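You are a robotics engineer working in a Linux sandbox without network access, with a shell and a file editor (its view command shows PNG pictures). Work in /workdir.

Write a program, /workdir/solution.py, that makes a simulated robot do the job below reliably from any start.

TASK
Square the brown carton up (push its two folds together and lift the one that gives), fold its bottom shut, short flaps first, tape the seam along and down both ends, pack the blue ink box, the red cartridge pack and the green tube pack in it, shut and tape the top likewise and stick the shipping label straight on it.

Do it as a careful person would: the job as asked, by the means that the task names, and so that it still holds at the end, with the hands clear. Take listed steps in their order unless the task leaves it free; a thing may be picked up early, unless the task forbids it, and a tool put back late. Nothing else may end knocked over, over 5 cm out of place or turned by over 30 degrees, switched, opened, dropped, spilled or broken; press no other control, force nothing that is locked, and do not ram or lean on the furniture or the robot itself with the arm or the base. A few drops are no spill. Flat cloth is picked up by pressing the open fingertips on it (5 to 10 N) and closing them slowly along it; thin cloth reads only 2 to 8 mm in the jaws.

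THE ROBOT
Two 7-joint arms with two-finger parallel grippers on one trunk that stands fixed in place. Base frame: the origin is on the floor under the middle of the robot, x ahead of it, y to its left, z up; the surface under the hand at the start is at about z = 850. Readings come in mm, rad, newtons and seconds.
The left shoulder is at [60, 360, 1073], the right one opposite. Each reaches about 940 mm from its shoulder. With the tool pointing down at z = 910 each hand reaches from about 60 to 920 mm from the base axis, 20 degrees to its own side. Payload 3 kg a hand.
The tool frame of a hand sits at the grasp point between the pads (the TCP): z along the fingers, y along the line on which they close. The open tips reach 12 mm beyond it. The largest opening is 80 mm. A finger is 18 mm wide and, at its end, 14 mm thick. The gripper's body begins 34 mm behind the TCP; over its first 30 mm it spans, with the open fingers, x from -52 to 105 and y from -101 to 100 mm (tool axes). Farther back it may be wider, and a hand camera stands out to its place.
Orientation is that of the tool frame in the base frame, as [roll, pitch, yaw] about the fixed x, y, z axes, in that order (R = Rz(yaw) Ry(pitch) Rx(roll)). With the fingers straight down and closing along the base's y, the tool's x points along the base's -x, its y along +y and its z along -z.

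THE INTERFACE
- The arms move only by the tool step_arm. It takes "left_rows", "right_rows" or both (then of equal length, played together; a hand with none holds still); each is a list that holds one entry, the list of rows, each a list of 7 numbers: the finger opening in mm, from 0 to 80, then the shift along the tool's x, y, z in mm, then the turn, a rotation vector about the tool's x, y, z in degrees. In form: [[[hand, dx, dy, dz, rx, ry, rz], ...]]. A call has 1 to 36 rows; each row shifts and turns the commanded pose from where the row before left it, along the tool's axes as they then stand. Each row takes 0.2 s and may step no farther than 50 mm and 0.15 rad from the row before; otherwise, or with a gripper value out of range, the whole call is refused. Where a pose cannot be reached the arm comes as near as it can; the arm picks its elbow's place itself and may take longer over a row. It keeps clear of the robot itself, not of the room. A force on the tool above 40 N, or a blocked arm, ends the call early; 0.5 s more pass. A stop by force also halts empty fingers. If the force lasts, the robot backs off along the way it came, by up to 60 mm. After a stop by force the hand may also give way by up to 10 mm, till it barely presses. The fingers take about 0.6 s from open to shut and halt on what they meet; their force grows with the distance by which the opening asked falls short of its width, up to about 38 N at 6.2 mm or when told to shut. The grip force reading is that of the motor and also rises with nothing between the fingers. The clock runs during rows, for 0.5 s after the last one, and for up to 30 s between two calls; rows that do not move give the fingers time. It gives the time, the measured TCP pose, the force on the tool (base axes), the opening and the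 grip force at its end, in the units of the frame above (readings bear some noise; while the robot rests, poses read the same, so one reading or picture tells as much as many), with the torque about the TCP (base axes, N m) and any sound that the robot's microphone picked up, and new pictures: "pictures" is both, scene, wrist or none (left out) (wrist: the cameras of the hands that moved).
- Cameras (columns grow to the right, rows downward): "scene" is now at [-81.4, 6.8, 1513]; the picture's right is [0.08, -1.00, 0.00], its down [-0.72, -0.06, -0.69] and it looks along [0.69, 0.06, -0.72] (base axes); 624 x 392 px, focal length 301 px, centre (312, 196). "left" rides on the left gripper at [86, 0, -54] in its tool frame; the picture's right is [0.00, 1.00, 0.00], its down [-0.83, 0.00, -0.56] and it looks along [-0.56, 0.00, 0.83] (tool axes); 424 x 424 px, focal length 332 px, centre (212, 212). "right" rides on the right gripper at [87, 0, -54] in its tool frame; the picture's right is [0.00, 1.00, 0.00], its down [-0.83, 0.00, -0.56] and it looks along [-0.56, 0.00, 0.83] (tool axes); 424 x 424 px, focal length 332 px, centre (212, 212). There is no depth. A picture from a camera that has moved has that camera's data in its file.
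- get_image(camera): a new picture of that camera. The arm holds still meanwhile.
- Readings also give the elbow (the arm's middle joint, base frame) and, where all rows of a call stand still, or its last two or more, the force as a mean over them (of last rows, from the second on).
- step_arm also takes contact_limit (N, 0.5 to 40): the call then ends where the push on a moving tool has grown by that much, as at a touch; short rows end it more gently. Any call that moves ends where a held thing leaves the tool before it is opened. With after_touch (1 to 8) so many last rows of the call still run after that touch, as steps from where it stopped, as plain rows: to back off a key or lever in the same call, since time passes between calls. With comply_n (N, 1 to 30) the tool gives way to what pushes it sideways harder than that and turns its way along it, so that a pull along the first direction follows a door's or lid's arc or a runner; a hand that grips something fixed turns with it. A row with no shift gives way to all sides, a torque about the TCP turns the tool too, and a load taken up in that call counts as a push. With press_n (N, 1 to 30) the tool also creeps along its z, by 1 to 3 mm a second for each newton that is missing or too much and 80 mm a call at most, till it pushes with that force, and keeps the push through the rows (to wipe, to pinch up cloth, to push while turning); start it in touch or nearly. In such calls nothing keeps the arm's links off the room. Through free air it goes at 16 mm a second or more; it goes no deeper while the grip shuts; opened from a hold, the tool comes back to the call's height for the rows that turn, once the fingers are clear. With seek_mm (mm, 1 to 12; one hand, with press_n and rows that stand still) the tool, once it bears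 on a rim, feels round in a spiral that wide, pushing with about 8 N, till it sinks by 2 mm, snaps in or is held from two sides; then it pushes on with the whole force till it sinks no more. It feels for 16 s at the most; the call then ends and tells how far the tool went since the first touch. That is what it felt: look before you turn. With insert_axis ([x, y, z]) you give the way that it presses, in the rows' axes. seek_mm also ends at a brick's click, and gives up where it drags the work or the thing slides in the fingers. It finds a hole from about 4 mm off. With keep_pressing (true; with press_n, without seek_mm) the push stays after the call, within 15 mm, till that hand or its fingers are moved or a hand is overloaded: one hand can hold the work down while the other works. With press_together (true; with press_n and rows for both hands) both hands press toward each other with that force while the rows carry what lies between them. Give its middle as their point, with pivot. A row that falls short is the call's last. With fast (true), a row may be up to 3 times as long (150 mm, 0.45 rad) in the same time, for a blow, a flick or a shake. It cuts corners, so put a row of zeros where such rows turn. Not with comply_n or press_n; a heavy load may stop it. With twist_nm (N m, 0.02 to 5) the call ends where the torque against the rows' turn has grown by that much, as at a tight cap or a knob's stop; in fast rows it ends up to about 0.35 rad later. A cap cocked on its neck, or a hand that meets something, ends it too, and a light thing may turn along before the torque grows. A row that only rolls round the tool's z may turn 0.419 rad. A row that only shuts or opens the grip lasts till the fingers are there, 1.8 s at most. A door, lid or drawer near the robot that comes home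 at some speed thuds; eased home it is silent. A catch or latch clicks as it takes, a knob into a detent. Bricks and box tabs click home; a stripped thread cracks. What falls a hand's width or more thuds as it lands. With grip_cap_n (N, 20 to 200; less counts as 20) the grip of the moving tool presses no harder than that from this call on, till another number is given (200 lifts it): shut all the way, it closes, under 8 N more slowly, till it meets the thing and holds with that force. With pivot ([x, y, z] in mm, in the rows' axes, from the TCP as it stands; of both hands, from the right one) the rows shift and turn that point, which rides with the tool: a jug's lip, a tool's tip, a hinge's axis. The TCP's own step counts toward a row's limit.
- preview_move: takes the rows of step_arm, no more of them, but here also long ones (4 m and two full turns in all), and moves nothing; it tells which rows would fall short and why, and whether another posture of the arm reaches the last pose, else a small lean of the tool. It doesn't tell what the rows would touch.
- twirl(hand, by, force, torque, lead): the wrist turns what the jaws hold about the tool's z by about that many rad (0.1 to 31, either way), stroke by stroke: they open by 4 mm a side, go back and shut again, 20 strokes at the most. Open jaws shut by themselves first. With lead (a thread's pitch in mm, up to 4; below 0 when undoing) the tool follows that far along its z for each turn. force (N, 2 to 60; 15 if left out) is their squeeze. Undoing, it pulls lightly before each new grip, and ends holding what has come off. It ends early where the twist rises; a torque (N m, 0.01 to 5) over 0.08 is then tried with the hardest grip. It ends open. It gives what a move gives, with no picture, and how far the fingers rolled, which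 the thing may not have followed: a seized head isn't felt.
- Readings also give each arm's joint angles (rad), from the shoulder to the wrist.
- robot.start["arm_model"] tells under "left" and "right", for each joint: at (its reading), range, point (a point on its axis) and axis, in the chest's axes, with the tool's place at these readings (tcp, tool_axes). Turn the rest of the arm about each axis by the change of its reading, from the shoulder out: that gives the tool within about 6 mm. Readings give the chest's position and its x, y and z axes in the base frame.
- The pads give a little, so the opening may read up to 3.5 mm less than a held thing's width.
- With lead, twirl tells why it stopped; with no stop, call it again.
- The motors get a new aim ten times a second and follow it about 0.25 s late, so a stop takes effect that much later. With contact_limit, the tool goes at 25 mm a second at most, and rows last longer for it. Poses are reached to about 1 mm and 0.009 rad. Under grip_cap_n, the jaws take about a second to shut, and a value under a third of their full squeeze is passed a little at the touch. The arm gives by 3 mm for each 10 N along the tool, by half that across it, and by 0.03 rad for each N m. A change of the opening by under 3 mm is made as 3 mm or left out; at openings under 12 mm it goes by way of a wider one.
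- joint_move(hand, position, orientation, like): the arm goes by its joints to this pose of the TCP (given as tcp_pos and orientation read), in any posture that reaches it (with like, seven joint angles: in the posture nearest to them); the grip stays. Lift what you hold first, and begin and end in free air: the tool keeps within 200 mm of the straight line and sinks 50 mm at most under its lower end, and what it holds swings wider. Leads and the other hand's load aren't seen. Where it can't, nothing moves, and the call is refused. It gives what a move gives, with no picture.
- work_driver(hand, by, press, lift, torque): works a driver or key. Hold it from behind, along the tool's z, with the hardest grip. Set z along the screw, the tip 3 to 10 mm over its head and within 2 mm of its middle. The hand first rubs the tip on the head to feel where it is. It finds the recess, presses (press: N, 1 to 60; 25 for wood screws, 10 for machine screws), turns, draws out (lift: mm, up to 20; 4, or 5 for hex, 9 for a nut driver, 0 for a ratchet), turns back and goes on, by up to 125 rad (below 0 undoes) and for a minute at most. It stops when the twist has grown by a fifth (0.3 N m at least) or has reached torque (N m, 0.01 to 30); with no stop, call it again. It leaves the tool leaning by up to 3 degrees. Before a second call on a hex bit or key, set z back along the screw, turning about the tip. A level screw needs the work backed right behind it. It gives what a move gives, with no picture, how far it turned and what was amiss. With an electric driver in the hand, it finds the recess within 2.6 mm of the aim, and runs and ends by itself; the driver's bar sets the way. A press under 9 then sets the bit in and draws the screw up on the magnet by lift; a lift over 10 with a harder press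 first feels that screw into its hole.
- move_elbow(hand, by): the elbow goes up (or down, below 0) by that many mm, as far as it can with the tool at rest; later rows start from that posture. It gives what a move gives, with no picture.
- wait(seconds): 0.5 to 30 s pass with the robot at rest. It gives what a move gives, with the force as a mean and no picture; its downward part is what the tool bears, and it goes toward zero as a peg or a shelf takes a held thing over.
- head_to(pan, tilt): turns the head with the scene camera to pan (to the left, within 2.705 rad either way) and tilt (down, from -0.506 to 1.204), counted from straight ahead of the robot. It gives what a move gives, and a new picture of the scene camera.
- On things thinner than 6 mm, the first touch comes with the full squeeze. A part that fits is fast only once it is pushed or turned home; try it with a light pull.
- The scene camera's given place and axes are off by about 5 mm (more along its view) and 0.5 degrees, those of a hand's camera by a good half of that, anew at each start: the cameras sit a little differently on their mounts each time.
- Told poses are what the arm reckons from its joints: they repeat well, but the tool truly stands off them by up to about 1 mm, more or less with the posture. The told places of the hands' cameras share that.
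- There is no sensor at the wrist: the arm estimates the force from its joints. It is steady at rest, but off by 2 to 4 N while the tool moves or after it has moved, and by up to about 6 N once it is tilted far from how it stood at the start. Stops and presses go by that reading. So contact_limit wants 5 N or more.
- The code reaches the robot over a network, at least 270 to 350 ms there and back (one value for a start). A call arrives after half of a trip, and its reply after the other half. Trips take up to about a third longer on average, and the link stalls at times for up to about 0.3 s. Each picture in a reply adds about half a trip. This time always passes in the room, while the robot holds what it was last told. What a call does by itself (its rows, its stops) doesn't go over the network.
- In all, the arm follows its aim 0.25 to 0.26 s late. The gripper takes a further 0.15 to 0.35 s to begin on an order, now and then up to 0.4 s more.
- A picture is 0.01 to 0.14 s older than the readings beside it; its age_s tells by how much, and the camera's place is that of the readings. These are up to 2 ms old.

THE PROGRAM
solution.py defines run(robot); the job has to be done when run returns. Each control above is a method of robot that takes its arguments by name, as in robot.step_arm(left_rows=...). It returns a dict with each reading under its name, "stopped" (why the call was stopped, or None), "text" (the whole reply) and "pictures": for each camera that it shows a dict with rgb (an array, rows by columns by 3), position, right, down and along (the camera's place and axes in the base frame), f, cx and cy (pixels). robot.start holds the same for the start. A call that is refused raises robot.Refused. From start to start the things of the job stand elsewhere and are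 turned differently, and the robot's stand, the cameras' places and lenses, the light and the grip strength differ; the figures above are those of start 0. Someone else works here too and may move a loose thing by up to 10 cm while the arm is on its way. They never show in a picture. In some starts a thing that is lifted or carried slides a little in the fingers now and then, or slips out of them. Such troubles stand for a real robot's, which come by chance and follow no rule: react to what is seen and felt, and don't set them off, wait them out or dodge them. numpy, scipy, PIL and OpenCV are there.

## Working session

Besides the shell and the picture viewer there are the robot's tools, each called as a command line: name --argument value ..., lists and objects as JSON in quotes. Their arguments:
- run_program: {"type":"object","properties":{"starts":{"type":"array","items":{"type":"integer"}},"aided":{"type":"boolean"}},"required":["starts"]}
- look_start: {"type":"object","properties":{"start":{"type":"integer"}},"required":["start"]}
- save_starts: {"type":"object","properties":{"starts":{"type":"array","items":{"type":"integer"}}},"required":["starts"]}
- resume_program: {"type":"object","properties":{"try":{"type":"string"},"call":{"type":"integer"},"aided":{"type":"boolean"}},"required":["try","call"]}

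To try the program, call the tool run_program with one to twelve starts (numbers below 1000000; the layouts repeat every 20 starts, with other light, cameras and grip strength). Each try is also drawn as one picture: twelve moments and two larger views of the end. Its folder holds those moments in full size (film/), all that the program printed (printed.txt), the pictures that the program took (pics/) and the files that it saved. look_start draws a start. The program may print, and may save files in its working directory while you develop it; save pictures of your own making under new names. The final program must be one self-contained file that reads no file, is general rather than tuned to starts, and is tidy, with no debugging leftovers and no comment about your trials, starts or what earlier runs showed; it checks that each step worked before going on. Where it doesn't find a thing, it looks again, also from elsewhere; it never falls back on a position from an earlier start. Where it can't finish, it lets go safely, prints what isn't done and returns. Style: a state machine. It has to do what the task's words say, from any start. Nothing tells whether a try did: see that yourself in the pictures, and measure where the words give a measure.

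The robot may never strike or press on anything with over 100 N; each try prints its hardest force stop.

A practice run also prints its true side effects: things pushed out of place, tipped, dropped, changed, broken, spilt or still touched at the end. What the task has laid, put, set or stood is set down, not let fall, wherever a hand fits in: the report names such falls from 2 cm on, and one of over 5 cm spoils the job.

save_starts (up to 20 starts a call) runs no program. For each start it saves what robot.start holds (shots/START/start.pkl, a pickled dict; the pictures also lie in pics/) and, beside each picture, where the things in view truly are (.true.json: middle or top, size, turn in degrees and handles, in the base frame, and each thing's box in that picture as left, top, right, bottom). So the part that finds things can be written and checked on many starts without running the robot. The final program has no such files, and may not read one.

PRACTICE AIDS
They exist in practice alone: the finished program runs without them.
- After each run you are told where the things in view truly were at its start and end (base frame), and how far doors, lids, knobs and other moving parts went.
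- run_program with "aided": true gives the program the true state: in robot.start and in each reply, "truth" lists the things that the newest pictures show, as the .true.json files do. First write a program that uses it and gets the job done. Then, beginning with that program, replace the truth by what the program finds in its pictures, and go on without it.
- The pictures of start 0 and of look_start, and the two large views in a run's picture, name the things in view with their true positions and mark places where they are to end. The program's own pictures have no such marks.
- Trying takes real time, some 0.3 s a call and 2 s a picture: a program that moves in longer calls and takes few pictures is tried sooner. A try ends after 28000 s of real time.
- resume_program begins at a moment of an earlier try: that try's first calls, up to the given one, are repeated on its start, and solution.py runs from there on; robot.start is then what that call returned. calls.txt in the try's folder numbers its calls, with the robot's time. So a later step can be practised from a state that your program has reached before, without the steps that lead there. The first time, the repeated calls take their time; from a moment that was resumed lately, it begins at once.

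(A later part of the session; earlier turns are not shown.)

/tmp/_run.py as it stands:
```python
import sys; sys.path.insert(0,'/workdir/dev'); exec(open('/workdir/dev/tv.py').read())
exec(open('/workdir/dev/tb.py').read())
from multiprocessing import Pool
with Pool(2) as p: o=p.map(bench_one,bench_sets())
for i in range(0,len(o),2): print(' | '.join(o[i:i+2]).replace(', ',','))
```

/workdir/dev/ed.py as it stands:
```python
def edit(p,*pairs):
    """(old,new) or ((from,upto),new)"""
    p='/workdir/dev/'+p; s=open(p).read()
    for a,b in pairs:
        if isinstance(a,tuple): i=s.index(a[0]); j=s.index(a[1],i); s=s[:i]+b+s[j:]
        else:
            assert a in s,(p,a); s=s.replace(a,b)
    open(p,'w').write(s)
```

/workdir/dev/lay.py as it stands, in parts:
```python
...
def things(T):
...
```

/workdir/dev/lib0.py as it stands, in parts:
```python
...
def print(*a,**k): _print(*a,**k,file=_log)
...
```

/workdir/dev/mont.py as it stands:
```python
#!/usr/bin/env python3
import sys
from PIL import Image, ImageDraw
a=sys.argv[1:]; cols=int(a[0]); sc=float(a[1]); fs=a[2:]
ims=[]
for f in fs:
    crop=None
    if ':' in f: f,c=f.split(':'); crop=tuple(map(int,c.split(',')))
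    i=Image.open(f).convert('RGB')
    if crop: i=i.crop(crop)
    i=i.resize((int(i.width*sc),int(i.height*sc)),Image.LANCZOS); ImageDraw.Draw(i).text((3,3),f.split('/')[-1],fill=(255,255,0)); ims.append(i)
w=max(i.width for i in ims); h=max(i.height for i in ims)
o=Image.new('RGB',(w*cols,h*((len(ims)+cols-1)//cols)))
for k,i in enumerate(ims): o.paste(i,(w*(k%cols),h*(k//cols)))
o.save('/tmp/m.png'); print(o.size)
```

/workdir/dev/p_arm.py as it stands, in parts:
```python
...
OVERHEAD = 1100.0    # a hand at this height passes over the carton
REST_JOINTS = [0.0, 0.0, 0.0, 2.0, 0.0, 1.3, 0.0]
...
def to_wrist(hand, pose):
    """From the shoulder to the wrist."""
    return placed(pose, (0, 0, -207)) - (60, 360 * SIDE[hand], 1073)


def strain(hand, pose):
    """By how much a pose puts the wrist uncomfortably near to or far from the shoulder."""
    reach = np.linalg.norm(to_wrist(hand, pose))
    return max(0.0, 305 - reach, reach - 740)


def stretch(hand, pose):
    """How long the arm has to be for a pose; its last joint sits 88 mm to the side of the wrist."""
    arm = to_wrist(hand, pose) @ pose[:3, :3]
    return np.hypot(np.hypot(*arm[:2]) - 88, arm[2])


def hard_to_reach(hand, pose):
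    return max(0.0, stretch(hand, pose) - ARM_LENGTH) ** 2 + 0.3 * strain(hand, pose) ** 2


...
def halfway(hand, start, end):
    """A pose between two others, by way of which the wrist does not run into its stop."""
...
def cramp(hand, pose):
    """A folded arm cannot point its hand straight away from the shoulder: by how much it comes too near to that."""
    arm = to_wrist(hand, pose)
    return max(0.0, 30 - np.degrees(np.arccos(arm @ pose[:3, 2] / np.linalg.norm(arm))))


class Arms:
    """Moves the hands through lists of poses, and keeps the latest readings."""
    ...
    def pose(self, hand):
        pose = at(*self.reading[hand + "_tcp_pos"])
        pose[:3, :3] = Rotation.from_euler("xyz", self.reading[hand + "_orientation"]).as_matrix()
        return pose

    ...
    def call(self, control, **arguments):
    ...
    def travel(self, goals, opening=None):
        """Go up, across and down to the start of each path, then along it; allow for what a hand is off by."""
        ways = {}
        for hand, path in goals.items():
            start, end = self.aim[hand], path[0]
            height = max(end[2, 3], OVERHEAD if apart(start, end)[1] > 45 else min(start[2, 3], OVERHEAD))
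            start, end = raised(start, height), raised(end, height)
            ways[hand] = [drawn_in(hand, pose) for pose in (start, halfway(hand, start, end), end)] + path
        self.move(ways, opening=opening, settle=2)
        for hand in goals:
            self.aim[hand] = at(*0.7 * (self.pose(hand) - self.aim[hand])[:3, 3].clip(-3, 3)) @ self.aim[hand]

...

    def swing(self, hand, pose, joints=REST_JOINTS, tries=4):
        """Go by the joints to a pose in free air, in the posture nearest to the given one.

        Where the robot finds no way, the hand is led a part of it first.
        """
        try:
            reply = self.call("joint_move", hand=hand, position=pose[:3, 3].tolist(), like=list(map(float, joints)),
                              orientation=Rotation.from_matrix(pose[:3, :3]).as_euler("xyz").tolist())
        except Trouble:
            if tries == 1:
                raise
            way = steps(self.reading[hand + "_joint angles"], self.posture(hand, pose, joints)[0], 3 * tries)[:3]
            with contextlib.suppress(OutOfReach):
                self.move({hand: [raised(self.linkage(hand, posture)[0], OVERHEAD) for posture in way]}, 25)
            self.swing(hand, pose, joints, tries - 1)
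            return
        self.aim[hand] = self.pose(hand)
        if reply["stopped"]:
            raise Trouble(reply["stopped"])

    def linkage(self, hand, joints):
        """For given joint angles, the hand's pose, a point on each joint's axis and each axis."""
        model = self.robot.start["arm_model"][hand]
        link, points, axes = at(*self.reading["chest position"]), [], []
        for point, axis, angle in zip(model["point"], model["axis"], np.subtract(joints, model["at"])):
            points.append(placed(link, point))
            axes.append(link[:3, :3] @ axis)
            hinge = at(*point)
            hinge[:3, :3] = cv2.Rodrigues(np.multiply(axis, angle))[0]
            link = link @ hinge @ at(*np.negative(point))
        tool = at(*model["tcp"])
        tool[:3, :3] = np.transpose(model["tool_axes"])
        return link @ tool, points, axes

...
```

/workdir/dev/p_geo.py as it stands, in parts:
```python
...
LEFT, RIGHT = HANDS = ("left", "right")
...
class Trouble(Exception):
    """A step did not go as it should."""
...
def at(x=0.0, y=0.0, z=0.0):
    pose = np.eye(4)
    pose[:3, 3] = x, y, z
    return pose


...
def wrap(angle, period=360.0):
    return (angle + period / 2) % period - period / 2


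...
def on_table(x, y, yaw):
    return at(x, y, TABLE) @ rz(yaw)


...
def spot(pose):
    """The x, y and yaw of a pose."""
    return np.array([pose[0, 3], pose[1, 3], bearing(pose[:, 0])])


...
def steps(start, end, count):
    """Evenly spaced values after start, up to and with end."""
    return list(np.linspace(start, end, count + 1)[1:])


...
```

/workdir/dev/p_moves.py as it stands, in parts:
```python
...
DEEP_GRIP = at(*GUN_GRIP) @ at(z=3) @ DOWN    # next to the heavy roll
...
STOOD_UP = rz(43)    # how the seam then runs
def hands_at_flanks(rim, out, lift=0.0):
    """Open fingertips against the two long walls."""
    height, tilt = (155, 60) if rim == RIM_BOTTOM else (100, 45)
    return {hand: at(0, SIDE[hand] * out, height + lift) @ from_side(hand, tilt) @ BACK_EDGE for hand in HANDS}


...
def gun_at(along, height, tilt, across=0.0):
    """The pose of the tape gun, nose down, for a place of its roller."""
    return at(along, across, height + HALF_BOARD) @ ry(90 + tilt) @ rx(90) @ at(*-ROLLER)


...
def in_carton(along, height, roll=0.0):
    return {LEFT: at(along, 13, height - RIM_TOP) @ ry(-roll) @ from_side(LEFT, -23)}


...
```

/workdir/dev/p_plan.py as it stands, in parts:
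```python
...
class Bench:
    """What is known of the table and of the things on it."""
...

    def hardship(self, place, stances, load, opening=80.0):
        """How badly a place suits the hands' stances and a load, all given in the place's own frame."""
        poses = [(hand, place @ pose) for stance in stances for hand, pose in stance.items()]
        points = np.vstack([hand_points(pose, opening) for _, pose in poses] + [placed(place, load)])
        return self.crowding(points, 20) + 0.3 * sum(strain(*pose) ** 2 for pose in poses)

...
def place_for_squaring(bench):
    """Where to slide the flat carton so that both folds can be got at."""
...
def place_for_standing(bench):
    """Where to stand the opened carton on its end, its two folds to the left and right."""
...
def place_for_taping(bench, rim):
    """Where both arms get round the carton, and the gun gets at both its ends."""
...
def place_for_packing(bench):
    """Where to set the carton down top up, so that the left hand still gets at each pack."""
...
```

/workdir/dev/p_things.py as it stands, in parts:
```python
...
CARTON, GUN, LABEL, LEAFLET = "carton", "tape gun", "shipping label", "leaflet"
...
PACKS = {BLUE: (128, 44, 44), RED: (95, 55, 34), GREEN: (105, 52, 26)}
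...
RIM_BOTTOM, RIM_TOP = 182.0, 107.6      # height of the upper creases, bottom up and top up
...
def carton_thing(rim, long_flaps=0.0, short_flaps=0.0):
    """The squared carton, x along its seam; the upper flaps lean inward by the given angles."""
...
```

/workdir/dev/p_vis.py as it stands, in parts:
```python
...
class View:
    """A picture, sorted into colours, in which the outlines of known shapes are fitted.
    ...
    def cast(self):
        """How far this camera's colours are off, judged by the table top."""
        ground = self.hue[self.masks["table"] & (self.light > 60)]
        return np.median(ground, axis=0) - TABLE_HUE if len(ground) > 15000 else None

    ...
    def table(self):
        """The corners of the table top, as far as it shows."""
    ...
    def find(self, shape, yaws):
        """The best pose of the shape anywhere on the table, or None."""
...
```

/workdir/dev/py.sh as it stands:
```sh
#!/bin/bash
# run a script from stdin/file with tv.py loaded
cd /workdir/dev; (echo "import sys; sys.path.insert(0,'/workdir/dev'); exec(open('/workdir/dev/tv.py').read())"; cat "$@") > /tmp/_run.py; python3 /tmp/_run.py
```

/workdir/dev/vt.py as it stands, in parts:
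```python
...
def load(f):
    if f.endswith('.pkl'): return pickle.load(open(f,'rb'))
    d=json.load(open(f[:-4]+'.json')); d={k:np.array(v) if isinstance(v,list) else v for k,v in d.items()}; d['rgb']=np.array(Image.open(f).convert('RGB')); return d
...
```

```bash
cd /workdir; sed -n '/PEEL_LABEL #479/,/PEEL_LABEL #509/p' runs/082_start55/log.txt | sed 's/  */ /g' | grep -v -E 'hardest|stops so far' | cut -c1-150 | sed -n 5,48p; ls runs/082_start55/c4[89]*.png runs/082_start55/c50*.png; dev/mont.py 3 1 runs/082_start55/c485r.png runs/082_start55/c492s.png runs/082_start55/c509s.png
```

```text
 #483 m l[ 530.3 290.2 1150.1] F[-1. 0.6 -2.3] g79.6
 #483 q l[0.22, -0.28, -0.13, 2.18, 0.15, 1.22, -1.53]
 #484 m l[ 419.9 430.1 1199.5] F[-0.3 -0.3 0.7] g79.6
 #484 q l[-0.2, -0.61, 0.01, 2.32, 0.0, 1.43, -0.2]
 #485 m r[ 487.9 -612.3 1056.2] F[-0.6 1.6 0.3] g79.9
 #485 q r[-0.3, -0.14, -0.22, 2.26, -0.04, 1.01, 0.03]
 #486 sight shipping label [ 493.6 -607.1 -18.8] err [-0.4 0.9 0.2] fit [96] 0.0 
 label grip (0, 1) [0.03, -0.42, -0.53, 2.59, 2.7, -0.07, -1.37] [0.83, -0.12, 0.07, 2.14, -0.89, 0.79, -3.25]
 #487 m r[ 487.8 -611.5 1130.2] F[-0.5 0.3 -1.5] g79.9
 #487 q r[-0.3, -0.2, -0.22, 2.13, -0.05, 1.2, 0.04]
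 #488 m r[ 423.1 -582.7 1030. ] F[-1.3 0.7 -0.6] g79.9
 #488 q r[-0.02, -0.42, -0.45, 2.61, 2.57, -0.05, -1.21]
 #489 m r[ 421.8 -582.5 932. ] F[-0.7 0.8 -1.2] g40.0
 #489 q r[-0.23, -0.17, -0.32, 2.69, 2.67, 0.27, -1.29]
 #490 m r[ 454.4 -593.8 943.8] F[-0.8 -0.5 -1.6] g40.0
 #490 q r[-0.2, -0.1, -0.3, 2.59, 2.64, 0.23, -1.22]
 #491 T stopped in row 1 (right hand): the force on the tool passed its limit at 40 N (the readings are from after the stop); the commanded pose is no
 #491 m r[ 452.5 -593. 946.6] F[-0.9 0.9 0.4] g0.4
 #491 q r[-0.2, -0.12, -0.3, 2.59, 2.63, 0.23, -1.21]
TROUBLE peel_label stopped in row 1 (right hand): the force on the tool passed its limit at 40 N (the readings are from after the stop); the commanded
 S ftf=90 ltf=90 
AGAIN stopped in row 1 (right hand): the force on the tool passed its limit at 40 N (the readings are from after the stop); the commanded pose is now 
RECOVER #492 t1239
 #494 m r[ 452.5 -593.3 1149.6] F[ 0.6 0.2 -1.4] g0.4
 #494 q r[0.47, -0.59, -0.7, 2.34, 2.27, -0.49, -0.94]
 #495 m r[ 537.5 -584.7 1277.3] F[ 1.4 1.1 -2. ] g0.4
 #495 q r[0.56, -0.67, -0.71, 2.26, 1.88, -0.15, -1.02]
 #496 m r[ 559.3 -488.4 1375.1] F[ 3.1 0.8 -2.3] g0.4
 #496 q r[1.31, -1.08, -0.84, 1.86, 2.24, -0.57, -2.21]
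 #497 T right hand out of reach, approached as far as the arm can: row 13 (row 13: joint 6 at its end (1 is at the shoulder); short by 14.0 mm and 0.0
 #497 m r[ 490.7 -419.5 1566.7] F[ 1. 1.8 -4.2] g0.4
 #497 q r[1.41, -0.98, -0.7, 1.49, 2.81, -0.57, -3.3]
TROUBLE recover joint_move was refused: it found no way there; nothing moved
 S ftf=90 ltf=90 
AGAIN joint_move was refused: it found no way there; nothing moved
RECOVER #498 t1253
 #500 m r[ 483.8 -476.7 1649.5] F[ 1.7 3.2 -3.7] g0.4
 #500 q r[1.14, -0.92, -0.6, 1.61, 2.41, -0.13, -2.91]
 #501 m r[ 446.7 -401.7 1688.2] F[ 2.6 2.7 -4.5] g0.4
 #501 q r[1.78, -1.11, -0.38, 1.45, 2.05, -0.51, -3.23]
 #502 T right hand out of reach, approached as far as the arm can: row 10 (row 10: joint 6, 7 at its end (1 is at the shoulder); short by 11.0 mm and 
 #502 m r[ 345. -313.4 1756.7] F[ 0.8 2.8 -5.4] g0.4
 #502 q r[1.88, -0.94, -0.25, 1.27, 2.23, -0.56, -3.63]
TROUBLE recover joint_move was refused: it found no way there; nothing moved
runs/082_start55/c481l.png
runs/082_start55/c482r.png
runs/082_start55/c486r.png
runs/082_start55/c492s.png
runs/082_start55/c498s.png
runs/082_start55/c503s.png
runs/082_start55/c509s.pngTraceback (most recent call last):
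  File "/workdir/dev/mont.py", line 9, in <module>
    i=Image.open(f).convert('RGB')
      ~~~~~~~~~~^^^
    fp = builtins.open(filename, "rb")
FileNotFoundError: [Errno 2] No such file or directory: 'runs/082_start55/c485r.png'
```

```bash
cd /workdir; sed -n '/PEEL_LABEL #509/,$p' runs/082_start55/log.txt | sed 's/  */ /g' | grep -E ' m r|TROUBLE' | grep -v -E 'r\[ 4(19|20)' | cut -c1-70 | head -14;  dev/mont.py 2 1 runs/082_start55/c492s.png runs/082_start55/c601s.png; grep -h -E -A1 'label grip' runs/07[89]*/log.txt runs/082*/log.txt | grep 'label grip' | cut -c1-130; for d in runs/078_start46 runs/078_start58 runs/079_start56 runs/082_start58; do sed -n '/STICK_LABEL/,$p' $d/log.txt | grep -E ' q r|TROUBLE|STICK' | head -5 | cut -c1-90; done
```

```text
 #514 m r[ 531.4 -110.4 1149.2] F[-1.5 -0.2 -0.9] g79.6
 #524 m r[ 495.7 -607.6 1055.3] F[-1. 0.8 0. ] g79.6
 #526 m r[ 496.2 -607.5 1150.5] F[-1.7 -0.3 0.9] g79.6
 #536 m r[ 790.9 -126.5 1056.2] F[-1.4 1.6 0.7] g79.6
 #538 m r[ 818.9 -89.4 1066.3] F[-0.6 1.9 -1.3] g79.6
 #539 m r[ 844.4 -74.8 1068.8] F[-1.7 -2.7 2.4] g79.6
 #541 m r[ 867.7 -72.9 1080.9] F[-3. 3.8 5.4] g78.8
TROUBLE peel_label the shipping label does not show clearly
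 #545 m r[ 851.5 -82. 1145.9] F[ 2. -0.7 -0.4] g79.6
 #554 m r[ 847.5 -49.8 1065.7] F[-10.6 -2.3 28.8] g79.4
 #556 m r[ 828. -58.3 1147.7] F[0.8 0.1 0.2] g79.6
TROUBLE peel_label not found: shipping label
 #575 m r[ 847.8 -50.8 1066. ] F[-9.1 -2.5 28.4] g79.6
 #577 m r[ 817.9 -25.2 1046.2] F[-0.3 -0.5 0.3] g79.6
(1248, 392)
  label grip (0, 1) [0.37, -0.36, -0.53, 2.59, 2.14, -0.01, -0.8] [0.78, -0.17, 0.0, 2.2, -0.9, 0.8, -3.24]
  label grip (-15, 1) [0.44, -0.38, -0.65, 2.65, -1.72, 0.63, -2.95] [0.8, -0.06, 0.07, 2.03, -0.88, 1.2, -3.18]
  label grip (0, 1) [0.47, -0.25, -0.67, 2.49, 2.02, 0.03, -0.68] [0.82, -0.17, 0.05, 2.19, -0.89, 0.86, -3.19]
  label grip (0, 1) [0.27, -0.28, -0.57, 2.5, 2.28, -0.01, -0.89] [0.85, -0.18, 0.08, 2.2, -0.89, 0.84, -3.2]
  label grip (0, 1) [0.36, -0.36, -0.53, 2.59, 2.15, -0.01, -0.8] [0.78, -0.18, 0.0, 2.21, -0.9, 0.78, -3.25]
  label grip (15, 1) [0.14, -0.89, -0.57, 2.87, 2.53, -0.22, -1.22] [0.88, -0.24, 0.06, 2.32, -0.91, 0.51, -3.19]
  label grip (0, 1) [0.38, -0.04, -0.5, 2.34, 1.95, 0.1, -0.48] [0.78, -0.18, -0.0, 2.22, -0.9, 0.78, -3.26]
  label grip (0, 1) [0.03, -0.42, -0.53, 2.59, 2.7, -0.07, -1.37] [0.83, -0.12, 0.07, 2.14, -0.89, 0.79, -3.25]
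  label grip (0, 1) [0.27, -0.28, -0.58, 2.5, 2.27, -0.01, -0.89] [0.85, -0.17, 0.09, 2.19, -0.89, 0.87, -3.18]
  label grip (0, 1) [0.36, -0.36, -0.53, 2.59, 2.15, -0.01, -0.81] [0.78, -0.18, 0.0, 2.21, -0.9, 0.79, -3.24]
STICK_LABEL #417 t988
TROUBLE stick_label joint_move was refused: it found no way there; nothing moved
  #420 q r[0.04, -0.29, -0.26, 2.47, 0.77, 0.14, 0.63]
  #421 q r[-0.18, -0.61, -0.0, 2.32, -0.0, 1.43, -0.19]
STICK_LABEL #423 t997
STICK_LABEL #363 t881
TROUBLE stick_label joint_move was refused: it found no way there; nothing moved
  #366 q r[-0.23, -0.34, -0.08, 2.53, 0.79, 0.13, 0.68]
  #367 q r[-0.17, -0.61, -0.01, 2.32, -0.01, 1.43, -0.18]
STICK_LABEL #369 t890
STICK_LABEL #391 t943
  #392 q r[0.53, -0.9, -0.63, 2.52, 2.32, -0.58, -0.92]
  #393 q r[0.61, -0.74, -0.45, 2.47, 1.51, -0.29, -1.49]
TROUBLE stick_label joint_move was refused: it found no way there; nothing moved
TROUBLE recover joint_move was refused: it found no way there; nothing moved
STICK_LABEL #364 t884
  #365 q r[0.3, -0.18, -0.24, 2.37, 1.03, 0.22, -0.93]
  #366 q r[0.82, -0.17, 0.12, 2.19, -0.88, 0.87, -3.19]
  #368 q r[0.78, -0.07, 0.11, 2.24, -1.01, 0.74, -3.04]
  #369 q r[0.75, 0.02, 0.1, 2.22, -1.11, 0.68, -2.96]
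```

View /tmp/m.png

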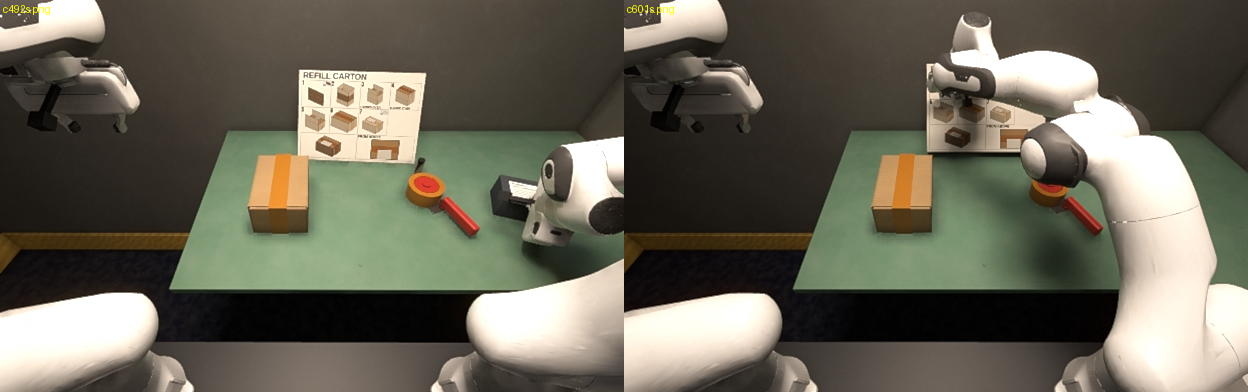

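```bash
cd /workdir; grep -c 'forearm leant' runs/*/log.txt | grep -v ':0' | tr '\n' ' '; echo; for d in runs/0[5-8]*; do [ -f $d/log.txt ] && awk -v d=${d##*/} '/^[A-Z_]+ #/{s=$1} /leant on/{print d, s, $1, $4, $5, $(NF-1)}' $d/log.txt; done | awk '{k=$1" "$2" "$4" "$5; a[k]=a[k]" "$3":"$6} END{for(k in a) print k, a[k]}' | sort; sed -n '/STOW_PACK #279/,/LOOK_INSIDE/p' runs/082_start44/log.txt | grep -E ' [mq] l|sight' | sed 's/  */ /g' | cut -c1-110; grep -E '#20[4-6] [mq] l' runs/079_start53/log.txt | sed 's/  */ /g'
```

```text
runs/023_start3/log.txt:3 runs/042_start3/log.txt:3 runs/056_start40/log.txt:3 runs/056_start44/log.txt:2 runs/058_start53/log.txt:1 runs/065_start43/log.txt:2 runs/076_start57/log.txt:2 runs/079_start40/log.txt:6 runs/079_start53/log.txt:2 runs/082_start44/log.txt:3 runs/082_start50/log.txt:8 runs/082_start53/log.txt:2 
056_start40 STOW_PACK left forearm  #180:5 #181:6 #182:6
056_start44 STOW_PACK left forearm  #207:7 #208:8
058_start53 TAKE_PACK left forearm  #206:5
065_start43 TAKE_PACK left forearm  #229:5 #230:4
076_start57 FETCH_GUN right forearm  #179:4 #180:4
079_start40 GIVE_UP right forearm  #264:5 #265:67
079_start40 RECOVER right forearm  #259:5 #260:5
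079_start40 RETURN_GUN right forearm  #256:20 #261:25
079_start53 TAKE_PACK left forearm  #205:8 #206:5
082_start44 STOW_PACK left forearm  #286:47 #287:8 #288:6
082_start50 STOW_PACK left forearm  #157:17 #158:5 #159:5 #161:7 #162:9 #163:7 #182:12 #183:12
082_start53 TAKE_PACK left forearm  #208:4 #209:7
 #281 sight carton [679.6 10.8 15.2] err [ 0.6 -0.7 0.4] fit [98] -34 btf=-34 bw=90 rtf=1 rw=90 lw=90 bbf=90 f
 #284 m l[ 691.6 27.8 1110.4] F[-1.5 0.9 -2.4] g42.9
 #284 q l[-1.92, -1.19, 1.59, 0.97, 0.77, 1.73, -1.12]
 #285 m l[692.1 25.8 931.9] F[-1.5 1.2 -3.2] g42.9
 #285 q l[-1.79, -1.39, 1.7, 1.26, 0.9, 1.44, -1.11]
 #286 m l[693.8 22.7 920.1] F[-0.9 1.2 -2.2] g42.9
 #286 q l[-1.79, -1.4, 1.72, 1.27, 0.91, 1.41, -1.1]
 #287 m l[693.9 22.4 920.1] F[-0.3 1.2 -0.5] g53.9
 #287 q l[-1.79, -1.4, 1.72, 1.27, 0.91, 1.41, -1.09]
 #288 m l[660.5 18.9 933.7] F[-0.7 1. -2.1] g53.9
 #288 q l[-2.14, -1.3, 1.9, 0.79, 0.9, 1.94, -1.13]
 #289 m l[660.7 19.6 934.3] F[-0.9 0. -1.8] g0.0
 #289 q l[-2.14, -1.3, 1.9, 0.78, 0.9, 1.94, -1.13]
 #290 m l[676.4 23.6 895.1] F[-1. -2.1 0. ] g0.0
 #290 q l[-1.93, -1.35, 1.82, 1.1, 0.9, 1.62, -1.13]
 #291 m l[676.4 24. 894.7] F[-0.6 -0.3 -0.4] g20.0
 #291 q l[-1.93, -1.35, 1.82, 1.1, 0.9, 1.62, -1.13]
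 #292 m l[676.5 24.1 894.8] F[-0.7 -0.3 -0.4] g35.0
 #292 q l[-1.93, -1.35, 1.82, 1.1, 0.9, 1.63, -1.13]
 #293 m l[676.5 24.1 894.8] F[-0.7 -0.2 -0.5] g49.9
 #293 q l[-1.94, -1.35, 1.82, 1.1, 0.9, 1.63, -1.13]
 #294 m l[676.6 23.6 894.6] F[ 1.3 2.2 -2.1] g64.9
 #294 q l[-1.93, -1.35, 1.82, 1.1, 0.9, 1.62, -1.14]
 #295 m l[676.6 23.6 894.6] F[ 1.2 2.2 -2.5] g80.1
 #295 q l[-1.93, -1.35, 1.82, 1.1, 0.9, 1.62, -1.14]
 #296 m l[ 676.1 24.4 1102.8] F[ 0.1 1.8 -2. ] g80.1
 #296 q l[-2.26, -1.15, 1.85, 0.47, 0.79, 2.06, -1.03]
 #299 m l[ 647.4 43.6 1149.5] F[-1. 1. -1.8] g80.1
 #299 q l[-2.01, -1.08, 1.65, 0.83, 0.77, 2.03, -1.19]
 #300 m l[ 420.1 429.7 1199.8] F[-1.3 0.9 -0.5] g80.1
 #300 q l[-0.18, -0.61, -0.01, 2.32, -0.0, 1.43, -0.18]
 #204 m l[802.5 183. 915.9] F[-0.5 -0.4 -1.2] g73.8
 #204 q l[-0.0, 0.72, 0.3, 1.56, -0.65, 0.61, -2.24]
 #205 m l[802.2 183.3 871. ] F[-0.2 -1.2 0.4] g73.8
 #205 q l[0.02, 0.79, 0.27, 1.55, -0.69, 0.55, -2.2]
 #206 m l[802. 182.8 871.2] F[-0.3 -1.4 0.2] g50.4
 #206 q l[0.02, 0.79, 0.27, 1.55, -0.69, 0.55, -2.2]
```

```bash
cd /workdir; cat > /tmp/e.py <<'E'
import sys; sys.path.insert(0,'/workdir/dev')
from ed import edit
edit('p_arm.py',
('''for pose in (start, halfway(hand, start, end), end)] + path
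''','''for pose in (start, halfway(hand, start, end), end, *path[:-1])] + path[-1:]
'''),
(('    def swing(self','    def linkage('),'''    def try_swing(self, hand, pose, joints):
        """Go by the joints to a pose in free air, in the posture nearest to the given one, if the robot finds a way."""
        try:
            reply = self.call("joint_move", hand=hand, position=pose[:3, 3].tolist(), like=list(map(float, joints)),
                              orientation=Rotation.from_matrix(pose[:3, :3]).as_euler("xyz").tolist())
        except Trouble:
            return False
        self.aim[hand] = self.pose(hand)
        if reply["stopped"]:
            raise Trouble(reply["stopped"])
        return True

    def swing(self, hand, pose, joints=REST_JOINTS):
        """Go by the joints to a pose in free air, if need be by way of postures in between."""
        for _ in range(8):
            if self.try_swing(hand, pose, joints):
                return
            way = steps(self.reading[hand + "_joint angles"], self.posture(hand, pose, joints)[0], 8)
            for posture, level in itertools.product((way[3], way[5], way[1], way[0]), (1250, OVERHEAD, 1400)):
                between = self.linkage(hand, posture)[0]
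                between[2, 3] = level
                if self.try_swing(hand, between, posture):
                    break
        raise Trouble("the arm finds no way")

    def lift_elbow(self, hand):
        with contextlib.suppress(Trouble):
            self.call("move_elbow", hand=hand, by=150)

'''))
edit('p_moves.py',
('''0.3 * sum(strain(*pose) ** 2 for pose in poses)''','''sum(hard_to_reach(*pose) for pose in poses)''') ) if 'def hardship' in open('/workdir/dev/p_moves.py').read() else edit('p_plan.py',('''0.3 * sum(strain(*pose) ** 2 for pose in poses)''','''sum(hard_to_reach(*pose) for pose in poses)'''))
E
dev/py.sh /workdir/dev/plans.py > /tmp/before.txt; python3 /tmp/e.py; dev/py.sh /workdir/dev/plans.py > /tmp/after.txt; diff /tmp/before.txt /tmp/after.txt | sed 's/  */ /g' | cut -c1-220; cat dev/plans.py
```

```text
for f in('p_arm','p_moves','p_plan'): exec(open(f'/workdir/dev/{f}.py').read())
from multiprocessing import Pool
def one(k):
    l=L[k]; b=Bench(); v=View(load(l['dir']+'/scene.pkl')); v=View(load(l['dir']+'/scene.pkl'),v.cast()); b.table=v.table()
    for n,t in b.things.items():
        p=v.find(t.shape,t.yaws)
        if p is not None: x,y,a=spot(p); b.where[n]=on_table(x,y,wrap(a,180) if n==CARTON else a)
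    s=f'{k:2d} {len(b.where)}'
    def rep(tag,p,rim=None):
        b.where[CARTON]=p; o=f' {tag}{spot(p).round().astype(int)}'
        if rim:
            b.things[CARTON]=carton_thing(rim,90,90)
            w=way_for_tipping(b,rim); pts=np.vstack([placed(pose, np.vstack([hand_points(DEEP_GRIP, 22), GUN_POINTS])) for pose in w])
            o+=f" al{placed(inv(p)@w[1],ROLLER)[0]:.0f} edge{[round(inside(b.table,placed(q,ROLLER))) for q in w[:2]]} cr{b.crowding(pts,25,GUN):.0f} st{[round(stretch(RIGHT,q@DEEP_GRIP)) for q in w]} cp{cramp(RIGHT,w[1]@DEEP_GRIP):.0f}"
            return o
        return ''
    s+=rep('sq',place_for_squaring(b))+rep('st',place_for_standing(b)@STOOD_UP)+rep('tb',place_for_taping(b,RIM_BOTTOM),RIM_BOTTOM)
    if all(n in b.where for n in PACKS): s+=rep('pk',place_for_packing(b))
    for n in PACKS: b.where.pop(n,None)
    s+=rep('tt',place_for_taping(b,RIM_TOP),RIM_TOP)
    return ' '.join(s.replace('. ',' ').replace('[ ','[').split())
with Pool(2) as P: print('\n'.join(P.map(one,sorted(L))))
```

```bash
cd /workdir; cat > dev/plans.py <<'E'
for f in('p_arm','p_moves','p_plan'): exec(open(f'/workdir/dev/{f}.py').read())
from multiprocessing import Pool
class R: start=pickle.load(open('/workdir/shots/0/start.pkl','rb'))
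A=Arms(R)
def bench_of(k):
    l=L[k]; b=Bench(); v=View(load(l['dir']+'/scene.pkl')); v=View(load(l['dir']+'/scene.pkl'),v.cast()); b.table=v.table()
    for n,t in b.things.items():
        p=v.find(t.shape,t.yaws)
        if p is not None: x,y,a=spot(p); b.where[n]=on_table(x,y,wrap(a,180) if n==CARTON else a)
    return b
def one(k):
    b=bench_of(k); s=f'{k:2d} {len(b.where)}'
    def rep(tag,p,rim=None):
        b.where[CARTON]=p; o=f' {tag}{spot(p).round().astype(int)}'
        if tag=='st': o+=f"{stretch(RIGHT,p@hands_at_flanks(RIM_BOTTOM,125,155)[RIGHT]):.0f}"
        if tag=='pk': o+=f"{stretch(LEFT,p@at(z=RIM_TOP)@in_carton(0,260)[LEFT]):.0f}"
        if rim:
            b.things[CARTON]=carton_thing(rim,90,90)
            for t in (-54,-63):
                q=p@at(z=rim)@gun_at(-133,-44,t)@DEEP_GRIP; o+=f" {np.linalg.norm(to_wrist(RIGHT,q)):.0f}/{cramp(RIGHT,q):.0f}"
        return o
    s+=rep('sq',place_for_squaring(b))+rep('st',place_for_standing(b)@STOOD_UP)+rep('tb',place_for_taping(b,RIM_BOTTOM),RIM_BOTTOM)
    if all(n in b.where for n in PACKS): s+=rep('pk',place_for_packing(b))
    for n in PACKS: b.where.pop(n,None)
    s+=rep('tt',place_for_taping(b,RIM_TOP),RIM_TOP)
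    return ' '.join(s.replace('. ',' ').replace('[ ','[').split())
if 'NOPLANS' not in globals():
  with Pool(2) as P: print('\n'.join(P.map(one,sorted(L))))
E
dev/py.sh /workdir/dev/plans.py; for d in runs/065* runs/079* runs/082*; do grep -B1 'NOTE heard' $d/log.txt | grep ' q ' | sed "s/.* q r//" | tr -d '\n'; echo " ${d##*t}"; done | grep '\['
```

```text
0 7 sq[534 -66 41] st[530 -30 58]723 tb[570 0 -8] 298/0 283/0 pk[620 -60 -15]685 tt[570 10 -8] 301/0 292/0
1 7 sq[489 -66 -16] st[520 -20 43]643 tb[560 10 -8] 297/0 282/0 pk[550 -30 0]636 tt[570 10 -8] 301/0 292/0
2 7 sq[518 -84 5] st[500 -10 43]625 tb[560 10 -8] 297/0 282/0 pk[560 -50 0]656 tt[520 50 -8] 297/1 291/3
3 7 sq[537 -26 0] st[520 -20 43]643 tb[560 10 -8] 297/0 282/0 pk[560 0 -10]612 tt[560 0 -10] 290/0 282/0
4 7 sq[564 -57 24] st[540 0 43]664 tb[560 10 -8] 297/0 282/0 pk[570 -10 -10]625 tt[570 -10 -10] 290/0 282/0
5 7 sq[486 -22 -10] st[520 -20 43]643 tb[560 10 -8] 297/0 282/0 pk[560 0 -10]612 tt[560 0 -10] 290/0 282/0
6 7 sq[533 -61 4] st[520 -20 43]643 tb[560 10 -8] 297/0 282/0 pk[560 10 -8]609 tt[540 40 -8] 302/0 294/0
7 7 sq[523 -80 -9] st[520 -20 43]643 tb[560 10 -8] 297/0 282/0 pk[550 -50 -10]638 tt[540 40 -8] 302/0 294/0
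8 7 sq[526 -103 22] st[520 -40 43]642 tb[560 10 -8] 297/0 282/0 pk[530 -70 -15]634 tt[570 10 -8] 301/0 292/0
9 7 sq[596 -89 9] st[520 -20 43]643 tb[560 10 -8] 297/0 282/0 pk[560 -60 -5]657 tt[570 10 -8] 301/0 292/0
10 7 sq[479 -24 -10] st[470 0 43]598 tb[490 60 -4] 282/0 270/2 pk[470 -30 -15]570 tt[460 110 0] 298/1 292/3
11 7 sq[461 -64 3] st[520 -20 43]643 tb[560 10 -8] 297/0 282/0 pk[570 -50 -10]651 tt[570 10 -8] 301/0 292/0
12 7 sq[480 -89 -16] st[520 -20 43]643 tb[560 10 -8] 297/0 282/0 pk[560 -60 0]663 tt[540 40 -8] 302/0 294/0
13 7 sq[637 -26 -9] st[570 50 28]618 tb[570 0 -8] 298/0 283/0 pk[570 0 -8]622 tt[570 0 -8] 295/0 285/0
14 7 sq[464 -98 -14] st[530 -30 43]652 tb[550 20 -8] 296/0 283/0 pk[550 -70 10]673 tt[520 50 -8] 297/1 291/3
15 7 sq[456 -76 -8] st[500 -50 43]623 tb[520 10 -12] 277/3 267/8 pk[500 -60 -25]596 tt[520 100 0] 323/0 314/0
16 7 sq[460 32 27] st[470 20 28]520 tb[480 60 -4] 277/0 265/4 pk[460 -40 -20]566 tt[460 110 0] 298/1 292/3
17 7 sq[470 -64 -14] st[520 -20 43]643 tb[530 40 -8] 298/0 286/2 pk[530 -20 0]617 tt[500 80 -4] 301/0 295/2
18 7 sq[453 -75 -17] st[520 -20 43]643 tb[560 10 -8] 297/0 282/0 pk[550 -50 -10]638 tt[540 40 -8] 302/0 294/0
19 7 sq[465 -42 5] st[520 -20 43]643 tb[560 10 -8] 297/0 282/0 pk[560 -50 -5]651 tt[540 40 -8] 302/0 294/0
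[0.29, -0.58, 0.53, 2.83, 2.37, 1.12, -0.17][0.37, -0.32, 0.64, 2.81, 2.65, 1.12, -0.48] 42
[0.24, -0.58, 0.6, 2.82, 2.43, 1.11, -0.17][0.2, -0.29, 0.57, 2.81, 2.41, 1.23, -0.42] 43
[0.24, -0.6, 0.59, 2.83, 2.39, 1.13, -0.13][0.22, -0.31, 0.57, 2.82, 2.43, 1.22, -0.42] 48
[0.23, -0.6, 0.6, 2.83, 2.4, 1.14, -0.14][0.17, -0.29, 0.6, 2.8, 2.41, 1.23, -0.42] 51
[0.28, -0.6, 0.65, 2.82, 2.49, 1.09, -0.16][0.31, -0.32, 0.69, 2.8, 2.63, 1.13, -0.46] 57
[0.25, -0.62, 0.71, 2.81, 2.53, 1.07, -0.14] 58
[0.26, -0.57, 0.56, 2.82, 2.37, 1.13, -0.15][0.3, -0.29, 0.63, 2.79, 2.57, 1.15, -0.46] 59
[0.19, -0.62, 0.62, 2.82, 2.39, 1.15, -0.12][0.14, -0.31, 0.64, 2.82, 2.42, 1.24, -0.41] 41
[-0.01, -0.61, 0.77, 2.84, 2.39, 1.41, -0.11] 44
[0.05, -0.63, 0.73, 2.84, 2.38, 1.29, -0.1] 53
[0.3, -0.63, 0.79, 2.79, 2.65, 1.01, -0.16][0.28, -0.35, 0.82, 2.8, 2.6, 1.19, -0.41] 56
[0.14, -0.59, 0.64, 2.83, 2.36, 1.24, -0.12] 44
[0.22, -0.61, 0.63, 2.83, 2.42, 1.13, -0.14] 46
[0.34, -0.63, 0.74, 2.82, 2.63, 1.03, -0.18] 50
[0.12, -0.68, 0.69, 2.86, 2.39, 1.23, -0.08][0.07, -0.34, 0.7, 2.82, 2.41, 1.26, -0.38] 53
[0.44, -0.66, 0.66, 2.84, 2.56, 1.02, -0.16][0.32, -0.23, 0.59, 2.74, 2.42, 1.18, -0.45] 55
[0.3, -0.59, 0.62, 2.82, 2.47, 1.08, -0.16][0.3, -0.34, 0.7, 2.81, 2.58, 1.16, -0.43] 58
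[0.22, -0.58, 0.56, 2.81, 2.35, 1.14, -0.13][0.18, -0.31, 0.55, 2.79, 2.36, 1.22, -0.38] 63
```

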